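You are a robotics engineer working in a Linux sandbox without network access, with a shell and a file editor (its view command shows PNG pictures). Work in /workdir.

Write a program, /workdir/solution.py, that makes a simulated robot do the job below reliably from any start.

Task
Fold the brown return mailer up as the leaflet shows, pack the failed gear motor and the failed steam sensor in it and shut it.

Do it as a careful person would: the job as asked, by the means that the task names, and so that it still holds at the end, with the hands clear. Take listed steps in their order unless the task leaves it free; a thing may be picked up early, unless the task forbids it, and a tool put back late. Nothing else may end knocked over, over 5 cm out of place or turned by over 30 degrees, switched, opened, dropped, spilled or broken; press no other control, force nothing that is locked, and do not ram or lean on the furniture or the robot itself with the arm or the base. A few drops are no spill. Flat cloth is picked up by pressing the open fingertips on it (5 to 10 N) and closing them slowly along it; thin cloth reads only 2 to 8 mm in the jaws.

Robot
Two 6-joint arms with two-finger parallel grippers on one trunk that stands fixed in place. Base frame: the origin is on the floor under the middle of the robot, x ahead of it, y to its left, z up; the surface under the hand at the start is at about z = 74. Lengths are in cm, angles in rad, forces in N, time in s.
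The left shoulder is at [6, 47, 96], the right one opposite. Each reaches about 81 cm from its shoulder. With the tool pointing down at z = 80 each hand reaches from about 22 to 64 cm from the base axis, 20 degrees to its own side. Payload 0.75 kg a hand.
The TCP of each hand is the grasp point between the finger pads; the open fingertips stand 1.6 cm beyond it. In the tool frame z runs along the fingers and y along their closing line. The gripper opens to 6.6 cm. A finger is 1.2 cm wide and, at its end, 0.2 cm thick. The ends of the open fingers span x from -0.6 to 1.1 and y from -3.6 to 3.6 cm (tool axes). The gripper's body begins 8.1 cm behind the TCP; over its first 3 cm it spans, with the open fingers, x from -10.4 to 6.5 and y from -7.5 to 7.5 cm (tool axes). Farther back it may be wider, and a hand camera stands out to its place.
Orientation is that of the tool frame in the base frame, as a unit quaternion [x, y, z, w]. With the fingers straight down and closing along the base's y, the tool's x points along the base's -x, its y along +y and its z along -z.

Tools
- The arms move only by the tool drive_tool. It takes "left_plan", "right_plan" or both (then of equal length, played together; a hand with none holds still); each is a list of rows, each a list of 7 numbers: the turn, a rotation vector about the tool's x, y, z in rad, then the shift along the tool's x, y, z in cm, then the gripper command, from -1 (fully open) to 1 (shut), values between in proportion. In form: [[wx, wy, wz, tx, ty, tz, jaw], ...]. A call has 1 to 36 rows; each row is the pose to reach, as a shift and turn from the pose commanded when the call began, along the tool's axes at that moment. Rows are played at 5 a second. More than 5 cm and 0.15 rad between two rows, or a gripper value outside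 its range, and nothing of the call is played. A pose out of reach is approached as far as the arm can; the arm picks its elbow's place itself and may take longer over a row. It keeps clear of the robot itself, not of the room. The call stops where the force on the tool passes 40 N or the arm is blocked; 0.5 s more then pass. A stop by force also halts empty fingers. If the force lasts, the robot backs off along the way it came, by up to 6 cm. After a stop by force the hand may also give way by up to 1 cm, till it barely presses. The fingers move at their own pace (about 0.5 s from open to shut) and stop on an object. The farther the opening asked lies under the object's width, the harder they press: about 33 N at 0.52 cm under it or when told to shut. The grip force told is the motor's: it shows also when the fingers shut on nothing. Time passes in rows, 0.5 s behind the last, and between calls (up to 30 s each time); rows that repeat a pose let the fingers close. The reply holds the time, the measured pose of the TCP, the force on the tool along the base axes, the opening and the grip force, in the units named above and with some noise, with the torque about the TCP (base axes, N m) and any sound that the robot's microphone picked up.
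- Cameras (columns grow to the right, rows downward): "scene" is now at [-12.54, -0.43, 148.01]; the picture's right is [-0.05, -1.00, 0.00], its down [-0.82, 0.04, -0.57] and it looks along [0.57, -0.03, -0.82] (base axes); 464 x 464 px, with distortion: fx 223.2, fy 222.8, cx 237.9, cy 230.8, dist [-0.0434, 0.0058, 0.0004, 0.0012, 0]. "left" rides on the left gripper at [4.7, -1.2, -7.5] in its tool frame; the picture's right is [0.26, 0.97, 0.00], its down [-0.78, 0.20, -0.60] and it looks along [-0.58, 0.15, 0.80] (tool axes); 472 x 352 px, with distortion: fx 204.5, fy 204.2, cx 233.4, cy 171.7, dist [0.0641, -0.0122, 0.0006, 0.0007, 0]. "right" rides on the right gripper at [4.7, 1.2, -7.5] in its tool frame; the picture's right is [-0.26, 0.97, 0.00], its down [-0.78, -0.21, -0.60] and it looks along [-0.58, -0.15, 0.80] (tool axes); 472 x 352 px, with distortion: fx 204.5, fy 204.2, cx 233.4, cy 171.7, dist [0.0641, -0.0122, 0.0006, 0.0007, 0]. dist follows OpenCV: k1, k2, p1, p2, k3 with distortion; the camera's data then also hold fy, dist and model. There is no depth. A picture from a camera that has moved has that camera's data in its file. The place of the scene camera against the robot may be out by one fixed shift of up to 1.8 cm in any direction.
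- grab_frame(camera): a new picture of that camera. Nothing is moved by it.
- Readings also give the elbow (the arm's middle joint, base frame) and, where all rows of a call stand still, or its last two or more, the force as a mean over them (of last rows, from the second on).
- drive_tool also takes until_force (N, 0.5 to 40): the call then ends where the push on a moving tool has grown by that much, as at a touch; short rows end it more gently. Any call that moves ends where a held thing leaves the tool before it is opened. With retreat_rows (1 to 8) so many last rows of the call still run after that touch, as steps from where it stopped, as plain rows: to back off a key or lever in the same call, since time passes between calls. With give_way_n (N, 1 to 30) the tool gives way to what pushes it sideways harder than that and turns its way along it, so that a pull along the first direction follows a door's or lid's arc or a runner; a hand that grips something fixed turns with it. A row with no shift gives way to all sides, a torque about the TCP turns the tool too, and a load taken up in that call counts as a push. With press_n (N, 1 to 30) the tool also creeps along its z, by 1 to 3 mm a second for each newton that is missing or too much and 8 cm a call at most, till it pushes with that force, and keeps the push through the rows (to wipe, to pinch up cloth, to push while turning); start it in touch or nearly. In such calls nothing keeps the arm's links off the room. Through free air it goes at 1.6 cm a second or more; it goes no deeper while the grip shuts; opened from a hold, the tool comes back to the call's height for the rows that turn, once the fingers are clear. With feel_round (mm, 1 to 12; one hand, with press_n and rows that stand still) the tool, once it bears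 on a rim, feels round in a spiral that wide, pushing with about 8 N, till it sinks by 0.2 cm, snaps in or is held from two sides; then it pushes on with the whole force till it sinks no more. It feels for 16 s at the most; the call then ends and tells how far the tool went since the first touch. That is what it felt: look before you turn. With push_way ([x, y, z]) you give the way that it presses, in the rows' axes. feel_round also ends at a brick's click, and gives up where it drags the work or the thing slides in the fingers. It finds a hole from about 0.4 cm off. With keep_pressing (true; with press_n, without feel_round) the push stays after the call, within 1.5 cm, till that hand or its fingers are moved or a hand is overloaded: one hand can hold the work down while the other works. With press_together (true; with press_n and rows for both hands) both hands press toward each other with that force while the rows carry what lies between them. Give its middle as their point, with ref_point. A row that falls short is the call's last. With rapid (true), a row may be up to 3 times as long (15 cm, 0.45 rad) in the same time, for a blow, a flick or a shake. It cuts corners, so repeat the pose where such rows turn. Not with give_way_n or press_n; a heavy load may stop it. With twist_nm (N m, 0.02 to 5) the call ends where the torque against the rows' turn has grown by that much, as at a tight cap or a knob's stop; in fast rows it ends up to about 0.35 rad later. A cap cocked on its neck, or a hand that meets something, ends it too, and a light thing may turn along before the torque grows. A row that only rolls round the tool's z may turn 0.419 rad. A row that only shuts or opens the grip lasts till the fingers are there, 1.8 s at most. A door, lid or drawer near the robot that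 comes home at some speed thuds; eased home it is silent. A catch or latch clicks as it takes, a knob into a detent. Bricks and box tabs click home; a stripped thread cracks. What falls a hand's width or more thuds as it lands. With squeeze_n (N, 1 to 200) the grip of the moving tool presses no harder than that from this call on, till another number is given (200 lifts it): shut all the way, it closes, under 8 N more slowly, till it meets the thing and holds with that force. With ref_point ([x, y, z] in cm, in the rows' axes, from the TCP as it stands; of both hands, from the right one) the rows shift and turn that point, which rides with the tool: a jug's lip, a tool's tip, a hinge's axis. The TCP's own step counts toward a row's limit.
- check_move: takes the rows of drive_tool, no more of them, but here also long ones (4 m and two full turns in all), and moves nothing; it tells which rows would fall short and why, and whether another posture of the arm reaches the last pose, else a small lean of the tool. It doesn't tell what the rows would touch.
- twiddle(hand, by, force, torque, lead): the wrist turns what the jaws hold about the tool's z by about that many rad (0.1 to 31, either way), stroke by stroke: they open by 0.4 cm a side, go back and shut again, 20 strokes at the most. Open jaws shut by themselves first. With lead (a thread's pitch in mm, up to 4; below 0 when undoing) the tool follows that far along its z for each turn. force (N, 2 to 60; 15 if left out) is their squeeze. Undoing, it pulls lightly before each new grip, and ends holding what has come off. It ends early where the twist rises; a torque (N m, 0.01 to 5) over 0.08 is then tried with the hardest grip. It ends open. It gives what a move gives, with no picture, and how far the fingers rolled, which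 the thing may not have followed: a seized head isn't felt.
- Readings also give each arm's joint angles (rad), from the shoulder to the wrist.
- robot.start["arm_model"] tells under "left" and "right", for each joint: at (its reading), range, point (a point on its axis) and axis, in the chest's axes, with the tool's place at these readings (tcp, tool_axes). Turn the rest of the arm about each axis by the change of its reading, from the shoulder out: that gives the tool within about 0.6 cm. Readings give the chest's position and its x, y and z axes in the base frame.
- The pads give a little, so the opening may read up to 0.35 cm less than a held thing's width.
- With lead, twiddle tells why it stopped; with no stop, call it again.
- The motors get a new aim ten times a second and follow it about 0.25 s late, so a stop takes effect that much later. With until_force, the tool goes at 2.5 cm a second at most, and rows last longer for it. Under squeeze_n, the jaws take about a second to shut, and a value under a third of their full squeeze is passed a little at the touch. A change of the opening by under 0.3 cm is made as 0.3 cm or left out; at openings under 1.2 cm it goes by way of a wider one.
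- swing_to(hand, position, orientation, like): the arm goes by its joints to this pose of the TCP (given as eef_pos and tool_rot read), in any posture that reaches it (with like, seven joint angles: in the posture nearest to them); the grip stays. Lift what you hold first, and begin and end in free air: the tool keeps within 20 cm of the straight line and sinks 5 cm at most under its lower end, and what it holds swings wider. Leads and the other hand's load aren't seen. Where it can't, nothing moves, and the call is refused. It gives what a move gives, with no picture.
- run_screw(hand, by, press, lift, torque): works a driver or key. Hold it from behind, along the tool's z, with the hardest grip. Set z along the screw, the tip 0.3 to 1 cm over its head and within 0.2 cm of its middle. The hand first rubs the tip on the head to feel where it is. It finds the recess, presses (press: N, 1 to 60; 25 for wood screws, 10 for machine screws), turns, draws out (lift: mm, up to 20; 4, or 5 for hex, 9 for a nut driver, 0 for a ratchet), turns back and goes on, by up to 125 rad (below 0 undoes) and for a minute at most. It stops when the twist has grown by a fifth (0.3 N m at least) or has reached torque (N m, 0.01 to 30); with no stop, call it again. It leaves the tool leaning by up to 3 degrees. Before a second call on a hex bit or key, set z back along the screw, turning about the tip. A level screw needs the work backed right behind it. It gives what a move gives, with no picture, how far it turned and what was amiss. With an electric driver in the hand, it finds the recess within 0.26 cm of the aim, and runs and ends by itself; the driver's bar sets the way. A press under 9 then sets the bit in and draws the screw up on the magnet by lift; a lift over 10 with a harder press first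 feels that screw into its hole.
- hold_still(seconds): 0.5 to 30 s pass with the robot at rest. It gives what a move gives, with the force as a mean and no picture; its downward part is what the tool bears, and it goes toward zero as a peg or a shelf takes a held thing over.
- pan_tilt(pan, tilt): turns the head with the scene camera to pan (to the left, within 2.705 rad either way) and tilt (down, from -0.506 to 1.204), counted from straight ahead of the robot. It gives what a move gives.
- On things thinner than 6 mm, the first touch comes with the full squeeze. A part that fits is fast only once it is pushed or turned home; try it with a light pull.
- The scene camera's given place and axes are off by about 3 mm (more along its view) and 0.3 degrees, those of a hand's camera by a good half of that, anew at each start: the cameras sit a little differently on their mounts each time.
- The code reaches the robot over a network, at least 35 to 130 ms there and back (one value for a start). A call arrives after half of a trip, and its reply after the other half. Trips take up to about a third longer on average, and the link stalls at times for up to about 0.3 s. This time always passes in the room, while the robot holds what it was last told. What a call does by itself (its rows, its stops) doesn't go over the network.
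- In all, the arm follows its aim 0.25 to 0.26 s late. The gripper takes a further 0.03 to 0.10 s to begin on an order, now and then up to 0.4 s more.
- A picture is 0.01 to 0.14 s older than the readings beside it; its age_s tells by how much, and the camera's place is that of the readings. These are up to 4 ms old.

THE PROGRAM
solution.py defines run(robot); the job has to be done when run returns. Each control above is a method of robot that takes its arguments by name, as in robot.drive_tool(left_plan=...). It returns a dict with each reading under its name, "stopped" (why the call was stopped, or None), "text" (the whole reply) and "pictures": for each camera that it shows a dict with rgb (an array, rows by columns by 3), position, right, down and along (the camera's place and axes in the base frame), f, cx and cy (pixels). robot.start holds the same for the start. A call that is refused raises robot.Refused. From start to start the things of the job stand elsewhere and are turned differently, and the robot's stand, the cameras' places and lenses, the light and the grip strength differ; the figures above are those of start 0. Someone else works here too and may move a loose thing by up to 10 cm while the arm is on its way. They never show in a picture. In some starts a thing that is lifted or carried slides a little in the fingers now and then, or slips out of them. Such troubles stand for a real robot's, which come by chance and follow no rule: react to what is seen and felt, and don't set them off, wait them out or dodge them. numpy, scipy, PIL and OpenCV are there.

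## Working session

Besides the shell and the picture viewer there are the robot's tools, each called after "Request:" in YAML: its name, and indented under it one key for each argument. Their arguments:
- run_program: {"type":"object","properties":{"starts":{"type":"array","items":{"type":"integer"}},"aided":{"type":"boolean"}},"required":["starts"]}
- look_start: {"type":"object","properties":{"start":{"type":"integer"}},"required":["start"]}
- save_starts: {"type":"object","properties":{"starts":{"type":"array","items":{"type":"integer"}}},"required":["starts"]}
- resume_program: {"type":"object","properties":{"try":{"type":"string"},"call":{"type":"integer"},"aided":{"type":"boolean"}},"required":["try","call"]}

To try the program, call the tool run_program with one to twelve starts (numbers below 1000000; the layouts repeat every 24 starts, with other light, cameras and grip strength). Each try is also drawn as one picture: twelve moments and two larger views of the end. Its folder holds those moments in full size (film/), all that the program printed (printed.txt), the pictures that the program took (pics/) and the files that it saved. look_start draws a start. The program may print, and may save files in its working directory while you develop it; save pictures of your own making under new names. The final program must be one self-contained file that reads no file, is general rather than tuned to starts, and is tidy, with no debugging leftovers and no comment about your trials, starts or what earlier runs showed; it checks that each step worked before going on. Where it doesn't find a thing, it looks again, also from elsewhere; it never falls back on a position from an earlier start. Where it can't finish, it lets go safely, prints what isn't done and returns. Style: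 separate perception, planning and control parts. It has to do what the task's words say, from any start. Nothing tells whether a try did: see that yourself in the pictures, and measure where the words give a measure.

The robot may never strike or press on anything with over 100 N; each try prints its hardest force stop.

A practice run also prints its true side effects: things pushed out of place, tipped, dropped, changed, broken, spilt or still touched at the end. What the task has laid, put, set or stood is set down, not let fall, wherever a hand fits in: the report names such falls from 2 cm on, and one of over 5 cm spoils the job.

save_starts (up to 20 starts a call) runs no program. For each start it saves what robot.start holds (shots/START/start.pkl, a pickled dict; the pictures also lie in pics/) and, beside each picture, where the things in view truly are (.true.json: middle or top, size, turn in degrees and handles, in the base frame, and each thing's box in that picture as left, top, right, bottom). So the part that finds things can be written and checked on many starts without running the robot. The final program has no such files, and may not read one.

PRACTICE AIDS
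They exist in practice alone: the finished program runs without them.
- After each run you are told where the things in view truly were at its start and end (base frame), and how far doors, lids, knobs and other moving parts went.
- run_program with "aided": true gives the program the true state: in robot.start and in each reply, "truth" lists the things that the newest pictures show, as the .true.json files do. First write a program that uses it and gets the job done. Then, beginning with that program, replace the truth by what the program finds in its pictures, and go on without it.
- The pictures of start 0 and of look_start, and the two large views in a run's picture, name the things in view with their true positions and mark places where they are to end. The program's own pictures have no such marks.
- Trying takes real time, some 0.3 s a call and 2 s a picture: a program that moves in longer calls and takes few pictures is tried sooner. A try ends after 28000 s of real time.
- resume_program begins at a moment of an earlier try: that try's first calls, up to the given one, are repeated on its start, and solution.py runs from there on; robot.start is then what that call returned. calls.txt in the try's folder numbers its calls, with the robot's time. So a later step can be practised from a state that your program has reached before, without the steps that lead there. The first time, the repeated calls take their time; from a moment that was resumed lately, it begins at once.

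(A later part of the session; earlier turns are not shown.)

```bash
cd /workdir; cat dev/h2.py; cat dev/stub dev/build dev/xs dev/lg dev/tr
```

```text
"""dev harness round the real program: logs against truth, saves looks and snapshots"""
import sys,os,pickle,copy,builtins,traceback,time
sys.path.insert(0,'/workdir/src')
from f_job import *
import f_job,c_see,e_ctl
np.set_printoptions(precision=2,suppress=True,linewidth=250)
_log=open('log.txt','a',buffering=1) if '/runs/' in os.getcwd() else None
def log(*a): builtins.print(*a,file=_log)
def both(*a): builtins.print(*a);log('##',*a)
f_job.print=both
NAMES={'front':'front wall','back':'back wall','lid':'lid','flap':'tuck flap'};AB={'front':'F','back':'B','lid':'L','flap':'T'}
for h in SIDE:
    for k,v,a in(('front ear','front ear','fe'),('back ear','back ear','be'),('wing','lid wing','w'),('outer','outer wall','o'),('top','wall top','t'),('inner','inner wall','i')):NAMES[f'{h} {k}']=f'{h} {v}';AB[f'{h} {k}']=h[0]+a
MN='brown return mailer'
class G: th={};fresh={};n=0;depth=0;last=None;job=None;views=[];shown={};off=vec(0,0,0)
def where(skip=0):
    f=sys._getframe();o=[]
    while f:
        if f.f_code.co_filename.endswith('f_job.py') and f.f_code.co_name not in('work','attempt','run','press','<lambda>','look','sighting'):o.append(f'{f.f_code.co_name}:{f.f_lineno}')
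        f=f.f_back
    return '<'.join(o[:2])
def tangles(): return {k:G.th[f'{MN} {v}']['now'] for k,v in NAMES.items() if f'{MN} {v}' in G.th}
def tbox():
    m=G.th.get(MN);return m and table_frame(vec(*m['centre'])+G.off,m['yaw']+90)
def state():
    m=G.th.get(MN)
    if not m:return ''
    o='';b=f"box{m['centre']} {m['yaw']+90:.0f} t{m['tilt']}"
    if b!=G.shown.get('box'):o+=b;G.shown['box']=b
    for k,a in tangles().items():
        if abs(a-G.shown.get(k,0))>=2:o+=f' {AB[k]}={a:.0f}';G.shown[k]=a
    for p in PARTS:
        t=G.th.get('failed '+p.name)
        if t:
            b=f" {p.name.split()[1]}{t['centre']} {t['yaw']:.0f} t{t['tilt']}"
            if b!=G.shown.get(p.name):o+=b;G.shown[p.name]=b
    return o
class Proxy:
    def __init__(s,r):s.r=r;s.Refused=r.Refused;s.start=r.start;s.note(r.start)
    def note(s,r):
        G.fresh={}
        for t in r.get('truth') or []:G.fresh[t['name']]=G.th[t['name']]=t
        if 'left_force' in r:G.last=r
    def __getattr__(s,tool):
        def f(**k):
            G.n+=1;r=getattr(s.r,tool)(**k);s.note(r)
            ex=[l for l in r['text'].split('\n') if l and not l.startswith(('time','left_','right_','chest','head pan','left joints','right joints','taken','stops so far'))]
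            if ex:log('  !!',G.n,where(),ex)
            if tool=='drive_tool' and Hands.ROWS_PER_CALL<36:
                B=tbox();o=f'     .{G.n}'
                for h in SIDE:
                    if h+'_plan' in k:A=G.job.hands[h];A.read(r);S=Stance(h,B);o+=f' {h[0]} {S.tip(A).round(1)} F{(S.mirror*(S.axes.T@r[h+"_force"])).round().astype(int)} w{A.width}'
                log('    ',' '.join((o+' | '+state()).split()).replace('[ ','['))
            return r
        return f
def wrap(name):
    orig=getattr(Hands,name)
    def f(s,*a,**k):
        G.depth+=1
        try:return orig(s,*a,**k)
        finally:
            G.depth-=1
            if not G.depth:
                hs=list(a[0]) if name in('move','reach') else [a[0]] if name!='wait' else []
                o=f'[{G.n}] {G.last["time"]:.0f}s {name} {where()}';B=tbox() or G.job.mailer.levelled()
                for h in hs:
                    S=Stance(h,B);A=s[h];F=S.mirror*(S.axes.T@G.last[h+'_force'])
                    o+=f' | {h[0]} {S.tip(A).round(1)} e{(S.mirror*(S.axes.T@(A.pose().p-A.goal.p))).round(1)} F{F.round().astype(int)} w{A.width}'
                log(' '.join((o+' | '+state()).split()).replace('[ ','['))
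    setattr(Hands,name,f)
for n in('move','reach','keep_pressing','swing','wait'):wrap(n)
_vi=View.__init__
def vi(s,camera,picture,arms,errors):
    _vi(s,camera,picture,arms,errors);s.raw=(G.n,camera,picture,copy.deepcopy(arms),copy.deepcopy(errors));G.views.append(s.raw)
View.__init__=vi
def dump(kind,**k):
    pickle.dump(dict(views=G.views,th=copy.deepcopy(G.th),off=G.off,at=where(),**k),open(f'{kind}_{G.n:03d}.pkl','wb'));G.views=[]
def versus(m):
    B=tbox()
    if not B:return f'{m.origin} {m.heading:.0f} '+' '.join(f'{AB[k]}={a:.0f}' for k,a in m.angles.items() if abs(a)>3)
    T=tangles();return f'd{(m.origin-B.origin-(0,0,G.th[MN]["centre"][2]-74.15)).round(2)} {wrapped(m.heading-B.heading):.1f} '+' '.join(f'{AB[k]}={m.angles[k]:.0f}/{a:.0f}' for k,a in T.items() if abs(m.angles[k]-a)>3.5)
AG=[];_fit=c_see.fit
def fit2(*a,**k):r=_fit(*a,**k);AG.append(round(float(r[1]),2));return r
c_see.fit=fit2
_look=Eyes.look
def look(s,cameras,*a,**k):
    G.views=[];AG.clear();inp=dict(mailer=s.mailer,usual=dict(s.usual),errors=copy.deepcopy(s.errors),cameras=cameras,a=a,k=k);t=time.process_time();ok=False
    try:r=_look(s,cameras,*a,**k);ok=True;return r
    finally:log(f'[{G.n}] LOOK {where()} {"".join(c[0] for c in cameras)} {time.process_time()-t:.1f}s ag{AG} '+(versus(s.mailer) if ok else 'FAILED'),state());dump('look',out=s.mailer,**inp)
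Eyes.look=look
_cal=Eyes.calibrate
def cal(s,views):
    AG.clear();m=s.mailer;G.views=[v.raw for v in views];dump('cal',mailer=m);_cal(s,views)
    if MN in G.th:G.off=(s.mailer.origin-G.th[MN]['centre'])*(1,1,0)
    log('CAL',AG,'off',G.off,versus(s.mailer),'scene',s.errors['scene'][:3],*[np.degrees(s.errors[h][:6]) for h in SIDE])
Eyes.calibrate=cal
_fp=c_see.find_part
def fp(view,part,near,reach):
    r=_fp(view,part,near,reach);t=G.th.get('failed '+part.name)
    log(f'[{G.n}] PART {part.name} {view.camera}',r and (f"d{(r[0]-t['centre']-G.off)[:2]} {wrapped(r[1]-t['yaw'],180):.0f}" if t else r));G.views=[view.raw];dump('part',part=part,near=near,reach=reach);return r
f_job.find_part=fp
_lb=c_see.lies_in_box
def lb(view,mailer,part):
    r=_lb(view,mailer,part);log(f'[{G.n}] INBOX',r);G.views=[view.raw];dump('inbox',part=part,mailer=mailer);return r
f_job.lies_in_box=lb
def snapshot(job,i):
    r,sc=job.hands.robot,job.eyes.scene;job.hands.robot=job.eyes.scene=None
    pickle.dump((job,i,G.n,G.th,G.off),open(f'snap_{i:02d}.pkl','wb'));job.hands.robot,job.eyes.scene=r,sc
def split_in(names,n):
    o=Hands.move
    def f(s,*a,**k):
        Hands.ROWS_PER_CALL=n if where().split(':')[0] in names else 36
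        try:return o(s,*a,**k)
        finally:Hands.ROWS_PER_CALL=36
    Hands.move=f
def run(robot,resume=None,stop=None,attempts=None,then=None,split=None):
    if split:split_in(*split)
    P=Proxy(robot);first=0
    if attempts:f_job.ATTEMPTS=attempts
    if resume:
        import glob;d,i=resume;job,first,G.n,G.th,G.off=pickle.load(open(glob.glob(f'/workdir/runs/{d}*/snap_{i:02d}.pkl')[0],'rb'));job.hands.robot=P;G.job=job
        for k,v in Job(Proxy0()).__dict__.items():job.__dict__.setdefault(k,v)
        job.hands.wait(0.5)
    else:job=G.job=Job(P)
    try:
        for i,(name,step) in list(enumerate(job.steps()))[first:stop]:
            snapshot(job,i);log(f'=== {i} {name} (resume call {G.n}) t={G.last["time"]:.0f}')
            if not job.attempt(name,step):both('Not done from',name);break
        else:
            snapshot(job,stop or 99);both(f'ALL DONE (resume call {G.n}) t={G.last["time"]:.0f}')
        if then:then(job)
        job.eyes.view('scene');G.shown={};log('END',state())
    except Exception:both(traceback.format_exc())
class Proxy0:
    start=pickle.load(open('/workdir/shots/0/start.pkl','rb'))
def logged(name):
    o=getattr(f_job,name)
    def f(*a,**k):
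        t=time.process_time();r=o(*a,**k);log(f'PLAN {name} {time.process_time()-t:.1f}s',[x if not isinstance(x,(Mailer,Grasp)) else round(x.heading) if isinstance(x,Mailer) else x.pitch for x in r]);return r
    setattr(f_job,name,f)
for n in('plan_edge_clamp','plan_scoop','plan_grasp'):logged(n)
_sight=Eyes.sight
def sight(s,hand,*a,**k):
    G.views=[];AG.clear();inp=dict(mailer=s.mailer,usual=dict(s.usual),errors=copy.deepcopy(s.errors));r=None
    try:r=_sight(s,hand,*a,**k);return r
    finally:log(f'[{G.n}] SIGHT {where()} {hand[0]} ag{AG} '+(versus(r)+f' tilt{np.degrees(r.axes[:2,2]).round(1)}' if r else 'FAILED'),state());dump('sight',out=r,**inp)
Eyes.sight=sight
#!/bin/bash
cat > /workdir/solution.py <<X
import sys; sys.path.insert(0,'/workdir/dev')
import h2
def run(robot): h2.run(robot,$1)
X
#!/usr/bin/env python3
import glob,sys
parts=[]
for f in sorted(glob.glob('/workdir/src/[a-f]_*.py')):
    t=''.join(l for l in open(f) if not l.rstrip().endswith('#dev'))
    parts.append(t.strip('\n'))
out='\n\n\n'.join(parts)+'\n'
open(sys.argv[1] if len(sys.argv)>1 else '/workdir/solution.py','w').write(out)
compile(out,'solution.py','exec')
print(len(out.split('\n')),'lines; long:',[i+1 for i,l in enumerate(out.split('\n')) if len(l)>120])
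#!/bin/bash
# xs RUN STEP THEN
cat > /workdir/solution.py <<Y
import sys; sys.path.insert(0,'/workdir/dev')
import h2,x
def run(robot): h2.run(robot,resume=('$1',$2),stop=$2,then=$3)
Y
grep "=== $2 " /workdir/runs/$1/log.txt
#!/bin/bash
# lg RUN [grep pattern]
for d in $(ls -d /workdir/runs/$1 /workdir/runs/$1_start* 2>/dev/null); do echo "--- $d"; grep -E "${2:-.}" $d/log.txt | cut -c1-${W:-220}; done
#!/bin/bash
# tr RUN [lines before]: the lines before each trouble
for d in $(ls -d /workdir/runs/$1 /workdir/runs/$1_start* 2>/dev/null); do if grep -q "## Could\|## Trace" $d/log.txt; then echo "--- $d"; grep -v "withdraw:[0-9]*<recover\|park:[0-9]*<withdraw" $d/log.txt | grep -B${2:-6} -m${M:-9} "## Could\|## Trace" | sed 's/<[a-z_]*:[0-9]*//' | cut -c1-${W:-200}; fi; done
```

```bash
cd /workdir; ls runs | tail -30; awk '/=== 10 /,/=== 11 /' runs/087_start42/log.txt | cut -c1-230 | head -60; echo; awk '/=== 9 /,/=== 10 /' runs/087_start42/log.txt | cut -c1-230 | head -40
```

```text
077_start2
078_start2
079_start2
080_start16
080_start2
081_start16
082_start16
083_start2
084_start2
085_start2
086_start24
086_start25
086_start27
086_start28
086_start30
086_start31
086_start35
086_start37
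087_start38
087_start39
087_start40
087_start41
087_start42
087_start43
087_start44
087_start45
087_start46
087_start47
087_start50
087_start53
=== 10 roll the left side wall in (resume call 240) t=344
[241] 346s move release:79<take:49 | l [5.6 5.7 6.9] e[0.3 0.4 0.1] F[4 -2 5] w0.18 | box[35.6, 0.7, 74.5] -1 t4
[242] 347s move withdraw:94<release:85 | l [5.2 5.1 6.7] e[-0.4 -0.5 -0.2] F[3 -3 2] w3.0 | box[35.6, 0.7, 74.1] -1 t0
[243] 348s move withdraw:98<release:85 | l [16.7 5.6 12.7] e[-0.3 -0.5 -0.3] F[-2 7 -5] w3.0 |
[244] 350s reach park:35<withdraw:101 | l [18.1 -0.1 18. ] e[0.1 -0.2 0. ] F[-1 1 -5] w6.59 |
[247] LOOK take:50<roll_side_wall:305 lr 0.1s ag[0.98] d[-0.09 -0.    0.07] -0.4 lfe=87/91 rfe=80/89 rbe=81/89 
[248] 353s reach take:51<roll_side_wall:305 | r [12.1 4.9 10.8] e[-0. -0. 0.2] F[3 -5 3] w3.48 |
[250] 355s reach take:52<roll_side_wall:305 | r [5.7 5.1 6.7] e[0. 0.1 -0.1] F[3 -4 2] w3.48 |
[251] 356s move close_on:42<take:53 | r [5.6 5. 6.9] e[-0.1 0.1 0. ] F[2 -1 2] w0.18 | box[35.7, 0.8, 74.2] -2 t0
[252] 357s reach carry:67<roll_side_wall:306 | r [5.6 4.9 6.8] e[-0. 0.1 -0. ] F[-5 5 0] w0.18 | box[35.8, 0.8, 74.2] -2 t0
[253] 358s move bear:71<carry:68 | r [5.6 4.7 6.8] e[-0. -0.2 -0. ] F[-6 6 8] w0.18 | box[35.7, 0.7, 74.2] -2 t0 B=91
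[255] LOOK roll_side_wall:307 l 0.1s ag[0.97, 0.98] d[-0.1   0.07 -0.05] -0.0 lfe=88/91 lt=-4/-0 li=4/-0 rfe=80/89 
[256] 362s move raise_side_wall:273<roll_side_wall:310 | l [23.1 -1. 12.1] e[-0. 0.1 0.1] F[0 1 3] w0.0 | box[35.7, 0.7, 74.1] -2 t0
[257] 363s move raise_side_wall:274<roll_side_wall:310 | l [23.1 -0.9 6.2] e[0. 0.1 0.2] F[0 2 3] w0.0 | r [5.7 4.6 9.7] e[0.2 -0.3 -0.6] F[-4 5 -6] w0.18 | box[35.6, 0.7, 77.1] -2 t1
[259] 365s reach raise_side_wall:275<roll_side_wall:310 | l [21.9 -1.6 1.4] e[-0.1 0.2 0. ] F[1 -4 4] w0.0 | r [5.7 4.8 10.4] e[0.1 0.1 0. ] F[-3 5 -4] w0.18 | box[36.0, 0.8, 77.8] -3 t1
[260] 367s move raise_side_wall:277<roll_side_wall:310 | l [19.7 -1.4 1.2] e[0.3 0.3 -0.1] F[4 -4 4] w0.0 | box[36.3, 0.4, 77.7] -2 t1
[261] 370s move raise_side_wall:278<roll_side_wall:310 | l [18.7 -1.4 2.4] e[0.2 0.2 -0.2] F[-1 4 -6] w0.0 | r [5.7 4.9 7.3] e[0.3 0.5 0.4] F[5 -3 3] w0.18 | box[36.2, 0.5, 74.8] -2 t1 lo=12 lt=8 li=7
[262] 370s move bear:71<raise_side_wall:279 | r [5.7 4.9 6.8] e[0.4 0.4 -0. ] F[3 -2 12] w0.18 | box[36.0, 0.5, 74.4] -2 t2
[263] 374s move raise_side_wall:280<roll_side_wall:310 | l [9. -1.1 9.1] e[0.2 0.3 -0.1] F[5 -5 2] w0.0 | box[36.0, 0.4, 74.3] -2 t1 lo=83 lt=6 li=5
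[264] LOOK raise_side_wall:283<roll_side_wall:310  0.1s ag[0.85, 0.97] d[ 0.03 -0.2  -0.12] 0.0 F=79/88 lo=80/83 lt=-1/6 rfe=84/89 rbe=83/89 
[265] 376s move roll_side_wall:316 | l [8. -0.8 6.8] e[-0.2 0. 0.2] F[5 -3 5] w6.18 | box[35.9, 0.4, 74.1] -1 t0 lo=90 lt=28 li=13
[266] 378s move roll_side_wall:316 | l [6.4 -0.6 5.5] e[0.2 0.2 -0.1] F[9 -6 6] w6.22 | box[35.9, 0.4, 74.2] -1 t0 lt=57 li=11
[267] 379s move roll_side_wall:316 | l [6.3 -0.7 4.3] e[0.2 0.2 -0.3] F[4 0 -2] w5.03 | box[35.9, 0.4, 74.1] -1 t0 lt=90
[268] 381s move roll_side_wall:316 | l [6.4 -0.6 3.5] e[0.1 0.3 -0.1] F[10 -5 6] w4.37 | lt=99 li=23
  !! 269 roll_side_wall:316 ['stopped in row 3 (left hand): the held thing left the tool; the commanded pose is now the measured one']
[271] 385s move roll_side_wall:316 | l [7.3 -0.2 3.2] e[0.9 1.2 0.1] F[5 1 3] w3.4 | box[36.2, 0.5, 74.2] -3 t0 li=45
[272] 386s move roll_side_wall:316 | l [7.6 -0.2 3.4] e[0.6 1.2 0.4] F[11 -2 4] w2.33 | box[36.2, 0.5, 74.4] -3 t1 L=0 li=60
[273] 387s move roll_side_wall:316 | l [7.6 -0.2 3.4] e[0.2 1.1 0.4] F[-6 8 0] w1.92 | box[36.1, 0.5, 74.3] -3 t1 lfe=89 lt=97 li=64
[274] 388s move seat_tab:291<roll_side_wall:317 | l [7.6 -0.2 3.4] e[-0.1 0.9 0.4] F[-7 6 0] w1.92 | box[36.1, 0.5, 74.3] -2 t1
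[275] 390s move seat_tab:293<roll_side_wall:317 | l [7.9 -0.4 3.5] e[0.3 0.8 0.5] F[9 -4 7] w1.55 | box[36.1, 0.6, 74.3] -3 t1 lt=81 li=87
[276] 391s move seat_tab:299<roll_side_wall:317 | l [8. -0.4 3.3] e[0.4 0.9 0.3] F[9 -3 4] w1.89 |
[277] 393s move seat_tab:291<roll_side_wall:317 | l [7.8 -0.4 3.4] e[0.3 0.9 0.4] F[8 -3 6] w1.41 | box[36.1, 0.7, 74.3] -3 t1 lt=76 li=94
[278] 395s move seat_tab:293<roll_side_wall:317 | l [8.1 -0.4 3.4] e[0.6 0.8 0.4] F[13 -6 9] w0.93 | box[36.0, 0.7, 74.3] -3 t1 lt=70 li=110
[279] 396s move seat_tab:296<roll_side_wall:317 | l [8.2 -0.4 3. ] e[0.8 1.1 0.5] F[10 -12 31] w0.96 | box[36.2, 0.8, 74.1] -5 t0 L=-3
  !! 280 seat_tab:296<roll_side_wall:317 ['stopped in row 4 (left hand): the force on the tool passed its limit at 40 N (the readings are from after the stop); the commanded pose is now the measured one']
[280] 397s move seat_tab:296<roll_side_wall:317 | l [8.2 -0.4 3.1] e[-0. 0. 0.] F[5 -3 4] w0.96 | box[36.2, 0.8, 74.2] -5 t0 lt=72 li=108
## Could not roll the left side wall in: stopped in row 4 (left hand): the force on the tool passed its limit at 40 N (the readings are from after the stop); the commanded pose is now the measured one.
[281] 398s move withdraw:94<recover:510 | l [8.3 -0.2 3.1] e[0. -0. 0.] F[3 -3 0] w2.96 | box[36.1, 0.7, 74.2] -4 t1 lt=76 li=103
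[282] 400s move withdraw:98<recover:510 | l [16.3 -2.7 12.8] e[-0.1 -0. -0.2] F[-6 4 -1] w2.96 | box[35.9, 0.7, 74.2] -3 t1
[283] 404s reach park:35<withdraw:101 | l [17.7 -0.3 17.9] e[0.1 -0.1 -0.1] F[3 -6 -1] w6.4 | box[35.9, 0.6, 74.2] -3 t1
[284] 405s move release:79<recover:511 | r [5.6 4.8 6.8] e[0.1 0.1 -0.1] F[1 0 0] w0.18 | box[35.9, 0.6, 74.2] -2 t1
[285] 406s move withdraw:94<release:85 | r [5.4 4.7 6.9] e[-0.2 -0.1 0.1] F[-1 2 0] w3.0 | box[35.9, 0.6, 74.1] -2 t0
[286] 407s move withdraw:98<release:85 | r [17.5 4.8 12.9] e[0.1 -0.1 -0.1] F[-3 5 -6] w3.0 |
[287] 409s reach park:35<withdraw:101 | r [18.2 0. 17.9] e[-0.2 -0.1 -0.1] F[-1 0 -4] w6.59 |
[290] LOOK take:50<roll_side_wall:305 lr 0.1s ag[0.84] d[-0.09  0.05  0.09] -0.3 lbe=81/89 lo=0/90 lt=-5/78 li=3/101 rfe=80/89 rbe=81/89 
[291] 412s reach take:51<roll_side_wall:305 | r [12. 4.6 10.6] e[-0. -0. -0.1] F[3 -6 2] w3.51 |
[292] 413s reach take:52<roll_side_wall:305 | r [5.6 4.9 6.8] e[0.1 0.1 -0.1] F[3 -4 3] w3.51 |
[293] 414s move close_on:42<take:53 | r [5.6 4.8 6.8] e[-0. 0.2 -0.1] F[4 -4 3] w0.18 | box[36.2, 0.7, 74.2] -3 t0 L=1 lt=78
[294] 415s reach carry:67<roll_side_wall:306 | r [5.6 4.8 6.8] e[0.1 -0.1 -0.1] F[2 -4 1] w0.18 | box[36.0, 0.6, 74.2] -3 t0
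[295] 416s move bear:71<carry:68 | r [5.6 4.7 6.7] e[0.1 -0.1 -0.1] F[-1 -1 13] w0.18 | box[36.0, 0.6, 74.1] -3 t0
[297] LOOK roll_side_wall:307 l 0.1s ag[0.76, 0.98] d[-0.07  0.09  0.04] 0.4 lfe=81/89 lbe=79/89 lt=66/78 
[298] 421s move roll_side_wall:313 | l [13.6 -1.5 7. ] e[-0. -0.2 0. ] F[2 -4 3] w6.4 | box[36.0, 0.6, 74.2] -3 t0 li=100
[299] 423s move roll_side_wall:316 | l [7.9 -1.6 6.8] e[-0.4 -0.4 0.2] F[4 -4 3] w6.4 |
[300] 425s move roll_side_wall:316 | l [6.4 -1.6 5.7] e[-0.1 -0.4 0.1] F[5 -3 3] w6.4 |
  !! 301 roll_side_wall:316 ['heard: click']
[301] 426s move roll_side_wall:316 | l [6.3 -1.6 4.6] e[-0.1 -0.5 -0.1] F[0 0 -4] w5.22 | box[35.9, 0.5, 74.2] -2 t0
[302] 428s move roll_side_wall:316 | l [6.5 -1.4 3.8] e[-0.1 -0.4 0.2] F[7 -6 3] w4.37 | F=89
[303] 429s move roll_side_wall:316 | l [7.5 -0.5 3.4] e[0.7 0.9 0.3] F[11 -5 4] w3.48 | box[36.1, 0.6, 74.3] -3 t1 lt=80
[304] 430s move roll_side_wall:316 | l [8.2 -0.4 3.3] e[0.7 1. 0.3] F[11 -3 5] w2.29 |
[305] 431s move roll_side_wall:316 | l [8.3 -0.4 3.3] e[0.4 0.8 0.3] F[-1 4 0] w1.59 | box[36.0, 0.5, 74.3] -3 t1

=== 9 roll the right side wall in (resume call 206) t=298
[208] 300s reach carry:67<roll_side_wall:306 | l [5.7 5.7 6.9] e[0.1 0.3 0.1] F[-3 6 0] w0.18 | B=82 L=0
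[209] 301s move bear:71<carry:68 | l [5.6 5.4 6.9] e[0.1 0. 0.1] F[-4 6 11] w0.18 | B=85
[211] LOOK roll_side_wall:307 r 0.1s ag[0.97, 0.97] d[-0.18  0.08  0.03] 0.0 lfe=87/91 rt=-3/0 
[212] 305s move raise_side_wall:273<roll_side_wall:310 | r [23.1 -1.2 12.1] e[0.1 -0.1 0.1] F[0 1 2] w0.0 | box[35.3, 0.5, 74.2] -1 t0 L=-2
[213] 306s move raise_side_wall:274<roll_side_wall:310 | r [22.9 -0.7 6. ] e[0. -0.2 0. ] F[1 2 3] w0.0 | l [5.6 5.5 9.6] e[0. -0.6 -0.7] F[-3 8 -6] w0.18 | box[34.7, 0.4, 76.1] -1 t9 B=75
[215] 308s reach raise_side_wall:275<roll_side_wall:310 | r [21.6 -1.1 1.4] e[-0. 0.1 -0. ] F[-1 1 2] w0.0 | l [5.7 5.5 10.5] e[-0.1 0.1 0.1] F[0 0 -5] w0.18 | box[35.4, 0.1, 77.0] -1 t10
[216] 310s move raise_side_wall:277<roll_side_wall:310 | r [20. -1.1 1.2] e[0.6 0.4 -0.1] F[7 -4 3] w0.0 | box[36.1, 0.9, 77.0] -2 t10
[217] 312s move raise_side_wall:278<roll_side_wall:310 | r [19.1 -1.3 2.5] e[0.3 0.1 -0.1] F[0 4 -6] w0.0 | l [5.6 5.6 7.1] e[0.4 0.7 0.3] F[6 -5 3] w0.18 | box[35.9, 0.9, 74.3] -2 t1 B=83 ro=11 rt=9 ri=8
[218] 313s move bear:71<raise_side_wall:279 | l [5.6 5.7 6.9] e[0.4 0.8 0.1] F[3 -3 14] w0.18 | box[35.8, 0.8, 74.2] -2 t0 L=1
[219] 317s move raise_side_wall:280<roll_side_wall:310 | r [9. -1.4 9. ] e[0.2 0. -0.2] F[4 -4 2] w0.0 | ro=79 rt=17
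[220] LOOK raise_side_wall:283<roll_side_wall:310  0.1s ag[0.85, 0.95] d[-0.11  0.09 -0.01] 0.2 rt=-0/17 
[221] 319s move roll_side_wall:316 | r [7.8 -1.3 6.9] e[-0.4 -0.1 0.2] F[5 -3 5] w6.18 | box[35.8, 0.8, 74.1] -2 t0 ro=90 rt=27 ri=13
[222] 320s move roll_side_wall:316 | r [6.4 -1.3 5.5] e[0. -0.1 -0.1] F[8 -4 5] w6.18 | box[35.8, 0.8, 74.2] -2 t0 rfe=97 rbe=97 rt=53
[223] 322s move roll_side_wall:316 | r [6.2 -1.2 4.5] e[-0. -0. -0.1] F[1 0 -1] w5.22 | box[35.8, 0.8, 74.1] -2 t0 rfe=101 rbe=101 rt=83 ri=11
[224] 323s move roll_side_wall:316 | r [6.4 -1.1 3.7] e[-0. 0. 0.1] F[8 -4 5] w4.25 | box[35.8, 0.9, 74.1] -2 t0 rt=86 ri=36
  !! 225 roll_side_wall:316 ['stopped in row 3 (right hand): the held thing left the tool; the commanded pose is now the measured one']
[227] 326s move roll_side_wall:316 | r [6.7 -1. 3.1] e[-0.1 0.2 -0. ] F[-7 6 -1] w3.48 | B=85 L=-2 rfe=96 rbe=93 ri=54
  !! 228 roll_side_wall:316 ['stopped in row 2 (right hand): the held thing left the tool; the commanded pose is now the measured one']
[230] 330s move roll_side_wall:316 | r [7.4 -0.9 3.2] e[-0.1 0.1 0.2] F[7 -2 0] w2.22 | box[35.7, 1.0, 74.3] -2 t1 rfe=93 rbe=90 rt=88 ri=70
[231] 331s move roll_side_wall:316 | r [7.6 -1. 3. ] e[-0.2 0.1 0. ] F[-6 3 -1] w1.7 | box[35.7, 1.0, 74.1] -2 t0 rfe=89 rt=84 ri=82
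[232] 333s move seat_tab:291<roll_side_wall:317 | r [7.9 -1. 3.1] e[-0.2 0.1 0.1] F[-8 3 0] w1.15 | rt=70 ri=104
[233] 335s move seat_tab:293<roll_side_wall:317 | r [8. -0.9 3. ] e[0.1 0.1 0. ] F[8 -4 2] w0.85 | box[35.6, 0.8, 74.2] -2 t0 rt=76
  !! 234 seat_tab:296<roll_side_wall:317 ['heard: click']
[234] 337s move seat_tab:296<roll_side_wall:317 | r [8. -0.7 2.6] e[0.1 0.1 0.1] F[7 -11 30] w0.93 | box[35.6, 0.8, 74.1] -2 t0 F=84 rt=81 ri=99
[235] 338s move withdraw:91<roll_side_wall:319 | r [8. -0.7 2.6] e[0.1 0.1 0. ] F[9 -6 10] w0.85 | F=87
[236] 339s move withdraw:94<roll_side_wall:319 | r [7.7 -0.6 2.5] e[-0.3 0. -0. ] F[1 0 1] w2.15 | box[35.6, 0.8, 74.4] -2 t3 B=88
[237] 341s move withdraw:98<roll_side_wall:319 | r [16.8 -3.5 12.8] e[-0.1 -0.3 -0.2] F[-7 3 -1] w2.15 | box[35.6, 0.8, 74.4] -2 t4
[238] 344s reach park:35<withdraw:101 | r [18. -0.2 17.9] e[0.1 -0.1 -0.1] F[2 -5 0] w6.36 | box[35.6, 0.8, 74.5] -1 t4
[240] LOOK roll_side_wall:320 r 0.1s ag[0.96, 0.96] d[-0.05 -0.09 -0.06] -0.5 lfe=88/91 rfe=79/89 rbe=81/89 rt=69/82 
=== 10 roll the left side wall in (resume call 240) t=344
```

```bash
cd /workdir; for d in runs/086_start*; do echo $d; awk '/=== 10 /,/=== 11 /' $d/log.txt | grep -E "seat_tab|!!" | cut -c1-200; done | head -80
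```

```text
runs/086_start24
[274] 387s move seat_tab:301<roll_side_wall:327 | l [7.5 -0.8 3. ] e[-0.4 0. 0. ] F[-11 5 -2] w1.85 | box[35.3, 0.2, 74.1] 0 t0 lt=91 li=72
[275] 389s move seat_tab:303<roll_side_wall:327 | l [8. -0.7 3. ] e[0.2 0.1 0. ] F[8 -4 6] w0.84 | box[35.2, 0.4, 74.1] -1 t0 lt=71 li=109
  !! 276 seat_tab:306<roll_side_wall:327 ['heard: click']
[276] 391s move seat_tab:306<roll_side_wall:327 | l [7.9 -0.7 2.9] e[0.2 0. 0.3] F[11 -14 33] w0.88 | lt=82 li=99
runs/086_start25
  !! 281 roll_side_wall:326 ['stopped in row 2 (left hand): the held thing left the tool; the commanded pose is now the measured one']
[285] 399s move seat_tab:301<roll_side_wall:327 | l [7.6 -0.7 3. ] e[-0.7 -0.1 0. ] F[-13 7 -4] w1.82 | box[35.9, 0.7, 74.2] 1 t0 lt=90 li=74
[286] 401s move seat_tab:303<roll_side_wall:327 | l [8. -0.6 3.1] e[0. -0. 0.1] F[5 -3 4] w0.92 | box[35.7, 0.9, 74.2] 0 t0 lt=70 li=108
  !! 287 seat_tab:306<roll_side_wall:327 ['heard: click']
[287] 403s move seat_tab:306<roll_side_wall:327 | l [8. -0.5 2.7] e[-0. -0.1 0.1] F[6 -10 25] w0.92 | box[35.7, 0.9, 74.1] 0 t0 lt=85 li=95
runs/086_start27
[301] 400s move seat_tab:301<roll_side_wall:327 | l [7.5 -0.7 3.2] e[-0.4 0.2 0.2] F[-9 6 -2] w1.41 | box[37.0, -0.6, 74.1] -1 t0 lt=75 li=96
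[302] 403s move seat_tab:303<roll_side_wall:327 | l [7.7 -0.7 3. ] e[-0. 0.2 0. ] F[6 -4 5] w0.85 | box[36.9, -0.4, 74.1] -2 t0 lt=79 li=101
  !! 303 seat_tab:306<roll_side_wall:327 ['heard: click']
[303] 404s move seat_tab:306<roll_side_wall:327 | l [7.8 -0.5 2.3] e[0. 0.3 -0.2] F[1 -8 23] w0.93 | lt=81
runs/086_start28
  !! 266 roll_side_wall:326 ['stopped in row 2 (left hand): the held thing left the tool; the commanded pose is now the measured one']
[270] 374s move seat_tab:301<roll_side_wall:327 | l [7.8 -0.6 3.1] e[-0.3 0.1 0.1] F[-8 5 0] w1.4 | lt=75 li=96
  !! 271 seat_tab:303<roll_side_wall:327 ['heard: click']
[271] 377s move seat_tab:303<roll_side_wall:327 | l [8. -0.6 3.1] e[0.1 0.2 0.1] F[6 -3 3] w0.86 | box[35.3, -0.2, 74.3] -1 t2 lt=80 li=100
runs/086_start30
[303] 420s move seat_tab:301<roll_side_wall:327 | l [7.7 -0.5 3.2] e[-0.3 0.2 0.2] F[-10 6 -4] w1.75 | lt=88 li=77
  !! 304 seat_tab:303<roll_side_wall:327 ['heard: click']
[304] 422s move seat_tab:303<roll_side_wall:327 | l [8. -0.4 3.2] e[0.2 0.2 0.2] F[7 -5 6] w0.86 | box[36.0, 0.9, 74.2] -2 t0 lt=80 li=100
runs/086_start31
[290] 389s move seat_tab:301<roll_side_wall:327 | l [7.7 -0.8 3.1] e[-0.4 -0.3 0.1] F[-11 6 -5] w1.65 | box[35.3, -0.1, 74.1] 2 t0 lt=85 li=82
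  !! 291 seat_tab:303<roll_side_wall:327 ['heard: click']
[291] 391s move seat_tab:303<roll_side_wall:327 | l [8. -0.9 3.1] e[0.3 -0.2 0.1] F[7 -3 5] w0.85 | box[35.2, 0.3, 74.2] 0 t0 lt=80 li=100
runs/086_start35
[275] 400s move seat_tab:301<roll_side_wall:327 | l [7.6 -0.2 3.3] e[-0.5 0.4 0.3] F[-10 6 -1] w1.68 | lt=88 li=77
  !! 276 seat_tab:303<roll_side_wall:327 ['heard: click']
[276] 402s move seat_tab:303<roll_side_wall:327 | l [7.9 -0.2 3.3] e[0.1 0.5 0.3] F[7 -5 7] w0.88 | box[35.1, 0.5, 74.1] -2 t0 lt=80 li=100
runs/086_start37
  !! 256 roll_side_wall:326 ['stopped in row 3 (left hand): the held thing left the tool; the commanded pose is now the measured one']
  !! 259 roll_side_wall:326 ['stopped in row 2 (left hand): the held thing left the tool; the commanded pose is now the measured one']
[263] 393s move seat_tab:301<roll_side_wall:327 | l [7.7 -0.5 3.1] e[-0.3 0.2 0.1] F[-9 6 -4] w1.77 | lt=90 li=74
[264] 394s move seat_tab:303<roll_side_wall:327 | l [8. -0.3 3.2] e[0.1 0.2 0.2] F[6 -4 4] w0.92 | box[35.9, -0.1, 74.2] -1 t1 lt=70 li=108
  !! 265 seat_tab:306<roll_side_wall:327 ['heard: click']
[265] 396s move seat_tab:306<roll_side_wall:327 | l [8. -0.2 2.7] e[0.1 0.2 0.2] F[6 -11 27] w0.88 | box[35.9, -0.1, 74.1] -1 t0 lt=84 li=96
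```

```bash
cd /workdir; cat dev/rp.py; awk '/=== 3 /,/## Could/' runs/087_start43/log.txt | cut -c1-230 | tail -22; grep -E "SIGHT" runs/08[67]_start*/log.txt | cut -c1-170
```

```text
import sys,pickle;sys.path.insert(0,'/workdir/src')
from f_job import *
from PIL import Image
def load(f):
    d=pickle.load(open(f,'rb'));d['V']=[View(*v[1:]) for v in d['views']];return d
def side(files,out,z=1):
    ims=[]
    for f in files:
        for v in pickle.load(open(f,'rb'))['views']:ims.append(v[2]['rgb'])
    h=max(i.shape[0] for i in ims);im=np.hstack([np.pad(i,((0,h-i.shape[0]),(0,0),(0,0))) for i in ims])
    Image.fromarray(im).resize((int(im.shape[1]*z),int(h*z)),Image.LANCZOS).save(out)
if __name__=='__main__':side(sys.argv[1:],'/workdir/tmp/side.png',1.4)
=== 3 fold the front wall up (resume call 62) t=70
[65] LOOK fold_front_wall:191 lr 0.2s ag[0.83, 0.83] d[0.01 0.03 0.09] -0.2  
PLAN plan_edge_clamp 0.4s ['left', 5.5]
[66] 73s move lift_front_edge:134<fold_front_wall:193 | l [5.6 -7.7 4.2] e[0. -0. 0.4] F[-2 0 2] w6.58 |
[67] SIGHT lift_front_edge:135<fold_front_wall:193 l ag[0.78] d[ 0.02  0.09 -0.1 ] -0.1  tilt[0.1 0. ] 
[68] 74s reach lift_front_edge:137<fold_front_wall:193 | l [5.6 -7.7 1.9] e[0. -0.1 -0.2] F[1 0 2] w6.58 |
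[69] 75s reach lift_front_edge:137<fold_front_wall:193 | l [5.5 -7.6 1. ] e[-0.1 0. -0.1] F[-1 0 2] w6.58 |
[70] 76s reach lift_front_edge:137<fold_front_wall:193 | l [5.5 -7.6 0.3] e[-0.1 -0. 0. ] F[8 2 1] w6.58 |
[71] 77s move lift_front_edge:141<fold_front_wall:193 | l [5.5 -7.6 0.2] e[-0.1 -0. 0.1] F[1 1 26] w6.58 |
[72] 83s move lift_front_edge:142<fold_front_wall:193 | l [5.5 -7.5 0.2] e[-0.1 0.1 0.1] F[3 0 27] w6.31 |
[73] 86s move lift_front_edge:143<fold_front_wall:193 | l [5.5 -6.9 2.1] e[-0.1 0. 0.1] F[-6 -3 25] w6.1 | F=37
[74] 87s move lift_front_edge:145<fold_front_wall:193 | l [5.7 -6.8 2.2] e[0.1 0.1 -0. ] F[0 0 -2] w5.83 | box[36.6, -2.9, 74.2] 36 t0 F=14
[75] 89s move lift_front_edge:147<fold_front_wall:193 | l [5.9 -6.5 5.7] e[0.3 -0.1 -0.4] F[-8 0 -4] w6.6 |
[76] 91s reach park:35<lift_front_edge:148 | l [17.9 0.2 18.2] e[-0. 0.1 0.2] F[-6 0 0] w6.6 |
[79] LOOK fold_front_wall:194 lr 0.2s ag[0.82, 0.83] d[-0.01  0.04 -0.05] -0.4  
PLAN plan_scoop 0.2s ['right', -40]
[80] 94s move scoop_front_wall:156<fold_front_wall:197 | r [2.9 -8.1 3.4] e[0.1 0.1 -0.3] F[-1 3 3] w6.58 | l [7.8 2.5 9.5] e[-0.2 0.1 0.5] F[5 0 2] w0.0 |
[81] SIGHT scoop_front_wall:157<fold_front_wall:197 r ag[0.43] FAILED 
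## Could not fold the front wall up: the mailer is no longer where it was.
runs/086_start24/log.txt:[69] SIGHT lift_front_edge:135<fold_front_wall:193 l ag[0.94] d[-0.04 -0.07 -0.02] 0.6  tilt[ 0.4 -0.1] 
runs/086_start24/log.txt:[83] SIGHT scoop_front_wall:157<fold_front_wall:197 l ag[0.96] d[-0.07 -0.18 -0.08] 0.7  tilt[ 0.3 -0.2] 
runs/086_start25/log.txt:[68] SIGHT lift_front_edge:135<fold_front_wall:193 r ag[0.96] d[0.01 0.1  0.11] -0.0  tilt[ 0.2 -0.1] 
runs/086_start25/log.txt:[82] SIGHT scoop_front_wall:157<fold_front_wall:197 l ag[0.97] d[-0.15 -0.09 -0.16] 0.1  tilt[-0.  -0.1] 
runs/086_start27/log.txt:[68] SIGHT lift_front_edge:135<fold_front_wall:193 r ag[0.84] d[-0.23 -0.12 -0.19] 0.5  tilt[ 0.1 -0. ] 
runs/086_start27/log.txt:[82] SIGHT scoop_front_wall:157<fold_front_wall:197 l ag[0.99] d[-0.01 -0.19  0.2 ] 0.2  tilt[ 0.1 -0. ] 
runs/086_start28/log.txt:[61] SIGHT lift_front_edge:135<fold_front_wall:193 r ag[0.97] d[ 0.02  0.01 -0.13] 0.5  tilt[-0.   0.1] 
runs/086_start28/log.txt:[75] SIGHT scoop_front_wall:157<fold_front_wall:197 l ag[0.96] d[-0.03 -0.15  0.05] 0.5  tilt[ 0. -0.] 
runs/086_start30/log.txt:[66] SIGHT lift_front_edge:135<fold_front_wall:193 r ag[0.59] d[-0.07  0.2   0.01] -0.1  tilt[0.1 0. ] 
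runs/086_start30/log.txt:[80] SIGHT scoop_front_wall:157<fold_front_wall:197 r ag[0.65] d[-0.06  0.22 -0.09] -0.2  tilt[0. 0.] 
runs/086_start31/log.txt:[77] SIGHT lift_front_edge:135<fold_front_wall:193 r ag[0.92] d[-0.06  0.15  0.03] -0.1  tilt[ 0.1 -0. ] 
runs/086_start31/log.txt:[95] SIGHT scoop_front_wall:157<fold_front_wall:197 l ag[0.97] d[ 0.02  0.02 -0.16] 0.1  tilt[ 0.2 -0.3] 
runs/086_start35/log.txt:[68] SIGHT lift_front_edge:135<fold_front_wall:193 r ag[0.92] d[-0.23  0.09 -0.09] 0.2  tilt[ 0.1 -0. ] 
runs/086_start35/log.txt:[82] SIGHT scoop_front_wall:157<fold_front_wall:197 l ag[0.9] d[-0.04 -0.1  -0.03] 0.4  tilt[-0.  0.] 
runs/086_start37/log.txt:[55] SIGHT lift_front_edge:135<fold_front_wall:193 l ag[0.81] d[-0.03  0.09 -0.08] 0.9  tilt[0.1 0. ] 
runs/086_start37/log.txt:[69] SIGHT scoop_front_wall:157<fold_front_wall:197 r ag[0.92] d[-0.06 -0.01 -0.05] 0.8  tilt[0.1 0.1] 
runs/087_start38/log.txt:[95] SIGHT lift_front_edge:135<fold_front_wall:193 r ag[0.85] d[-0.11 -0.1  -0.15] -0.3  tilt[0.  0.1] 
runs/087_start38/log.txt:[109] SIGHT scoop_front_wall:157<fold_front_wall:197 r ag[0.97] d[-0.05 -0.03 -0.35] -0.2  tilt[0.1 0.3] 
runs/087_start39/log.txt:[64] SIGHT lift_front_edge:135<fold_front_wall:193 l ag[0.96] d[ 0.03  0.09 -0.24] 0.8  tilt[ 0.3 -0.2] 
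runs/087_start39/log.txt:[78] SIGHT scoop_front_wall:157<fold_front_wall:197 l ag[0.97] d[-0.05  0.07 -0.29] 0.7  tilt[ 0.4 -0.3] 
runs/087_start40/log.txt:[65] SIGHT lift_front_edge:135<fold_front_wall:193 l ag[0.96] d[-0.17  0.14 -0.03] -0.1  tilt[ 0.1 -0. ] 
runs/087_start40/log.txt:[79] SIGHT scoop_front_wall:157<fold_front_wall:197 r ag[0.7] d[-0.03  0.1  -0.15] -0.3  tilt[0.2 0.1] 
runs/087_start41/log.txt:[70] SIGHT lift_front_edge:135<fold_front_wall:193 l ag[0.58] d[-0.05 -0.09  0.13] -0.3  tilt[-0.  0.] 
runs/087_start41/log.txt:[84] SIGHT scoop_front_wall:157<fold_front_wall:197 l ag[0.57] d[-0.03 -0.13 -0.06] -0.2  tilt[-0.  0.] 
runs/087_start42/log.txt:[67] SIGHT lift_front_edge:135<fold_front_wall:193 r ag[0.52] d[-0.09 -0.07 -0.14] -0.4  tilt[0.  0.1] 
runs/087_start42/log.txt:[81] SIGHT scoop_front_wall:157<fold_front_wall:197 r ag[0.52] d[-0.03  0.13 -0.16] -0.1  tilt[0.  0.1] 
runs/087_start43/log.txt:[67] SIGHT lift_front_edge:135<fold_front_wall:193 l ag[0.78] d[ 0.02  0.09 -0.1 ] -0.1  tilt[0.1 0. ] 
runs/087_start43/log.txt:[81] SIGHT scoop_front_wall:157<fold_front_wall:197 r ag[0.43] FAILED 
runs/087_start43/log.txt:[92] SIGHT scoop_front_wall:157<fold_front_wall:197 r ag[0.43] FAILED 
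runs/087_start43/log.txt:[103] SIGHT scoop_front_wall:157<fold_front_wall:197 r ag[0.43] FAILED 
runs/087_start43/log.txt:[114] SIGHT scoop_front_wall:157<fold_front_wall:197 r ag[0.43] FAILED 
runs/087_start44/log.txt:[63] SIGHT lift_front_edge:135<fold_front_wall:193 r ag[0.53] d[-0.1   0.31 -0.03] -0.3  tilt[0.1 0. ] 
runs/087_start44/log.txt:[77] SIGHT scoop_front_wall:157<fold_front_wall:197 r ag[0.55] d[-0.16  0.43 -0.2 ] -0.4  tilt[0.1 0.1] 
runs/087_start45/log.txt:[69] SIGHT lift_front_edge:135<fold_front_wall:193 r ag[0.96] d[-0.13  0.05 -0.05] 0.2  tilt[0.1 0. ] 
runs/087_start45/log.txt:[83] SIGHT scoop_front_wall:157<fold_front_wall:197 l ag[0.96] d[ 0.08 -0.15  0.06] 0.3  tilt[0.2 0. ] 
runs/087_start46/log.txt:[68] SIGHT lift_front_edge:135<fold_front_wall:193 r ag[0.95] d[-0.18  0.1   0.  ] -0.4  tilt[ 0.1 -0.1] 
runs/087_start46/log.txt:[82] SIGHT scoop_front_wall:157<fold_front_wall:197 l ag[0.97] d[-0.06 -0.01 -0.01] -0.4  tilt[ 0.1 -0.1] 
runs/087_start47/log.txt:[68] SIGHT lift_front_edge:135<fold_front_wall:193 r ag[0.84] d[-0.09 -0.01  0.03] 0.4  tilt[0.2 0. ] 
runs/087_start47/log.txt:[82] SIGHT scoop_front_wall:157<fold_front_wall:197 r ag[0.97] d[-0.03  0.08 -0.13] 0.3  tilt[0.1 0.1] 
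runs/087_start47/log.txt:[96] SIGHT scoop_front_wall:157<fold_front_wall:197 r ag[0.97] d[-0.05  0.05 -0.  ] 0.5  tilt[0.1 0.1] 
runs/087_start50/log.txt:[65] SIGHT lift_front_edge:135<fold_front_wall:193 r ag[0.84] d[ 0.02 -0.08 -0.06] -0.0  tilt[ 0.2 -0.1] 
runs/087_start50/log.txt:[79] SIGHT scoop_front_wall:157<fold_front_wall:197 l ag[0.86] d[-0.01 -0.03 -0.27] 0.1  tilt[-0.  -0.1] 
runs/087_start53/log.txt:[67] SIGHT lift_front_edge:135<fold_front_wall:193 r ag[0.93] d[-0.01  0.03 -0.04] 0.4  tilt[0.  0.1] 
runs/087_start53/log.txt:[81] SIGHT scoop_front_wall:157<fold_front_wall:197 l ag[0.84] d[ 0.01 -0.13 -0.  ] 0.3  tilt[ 0.2 -0.1] 
```

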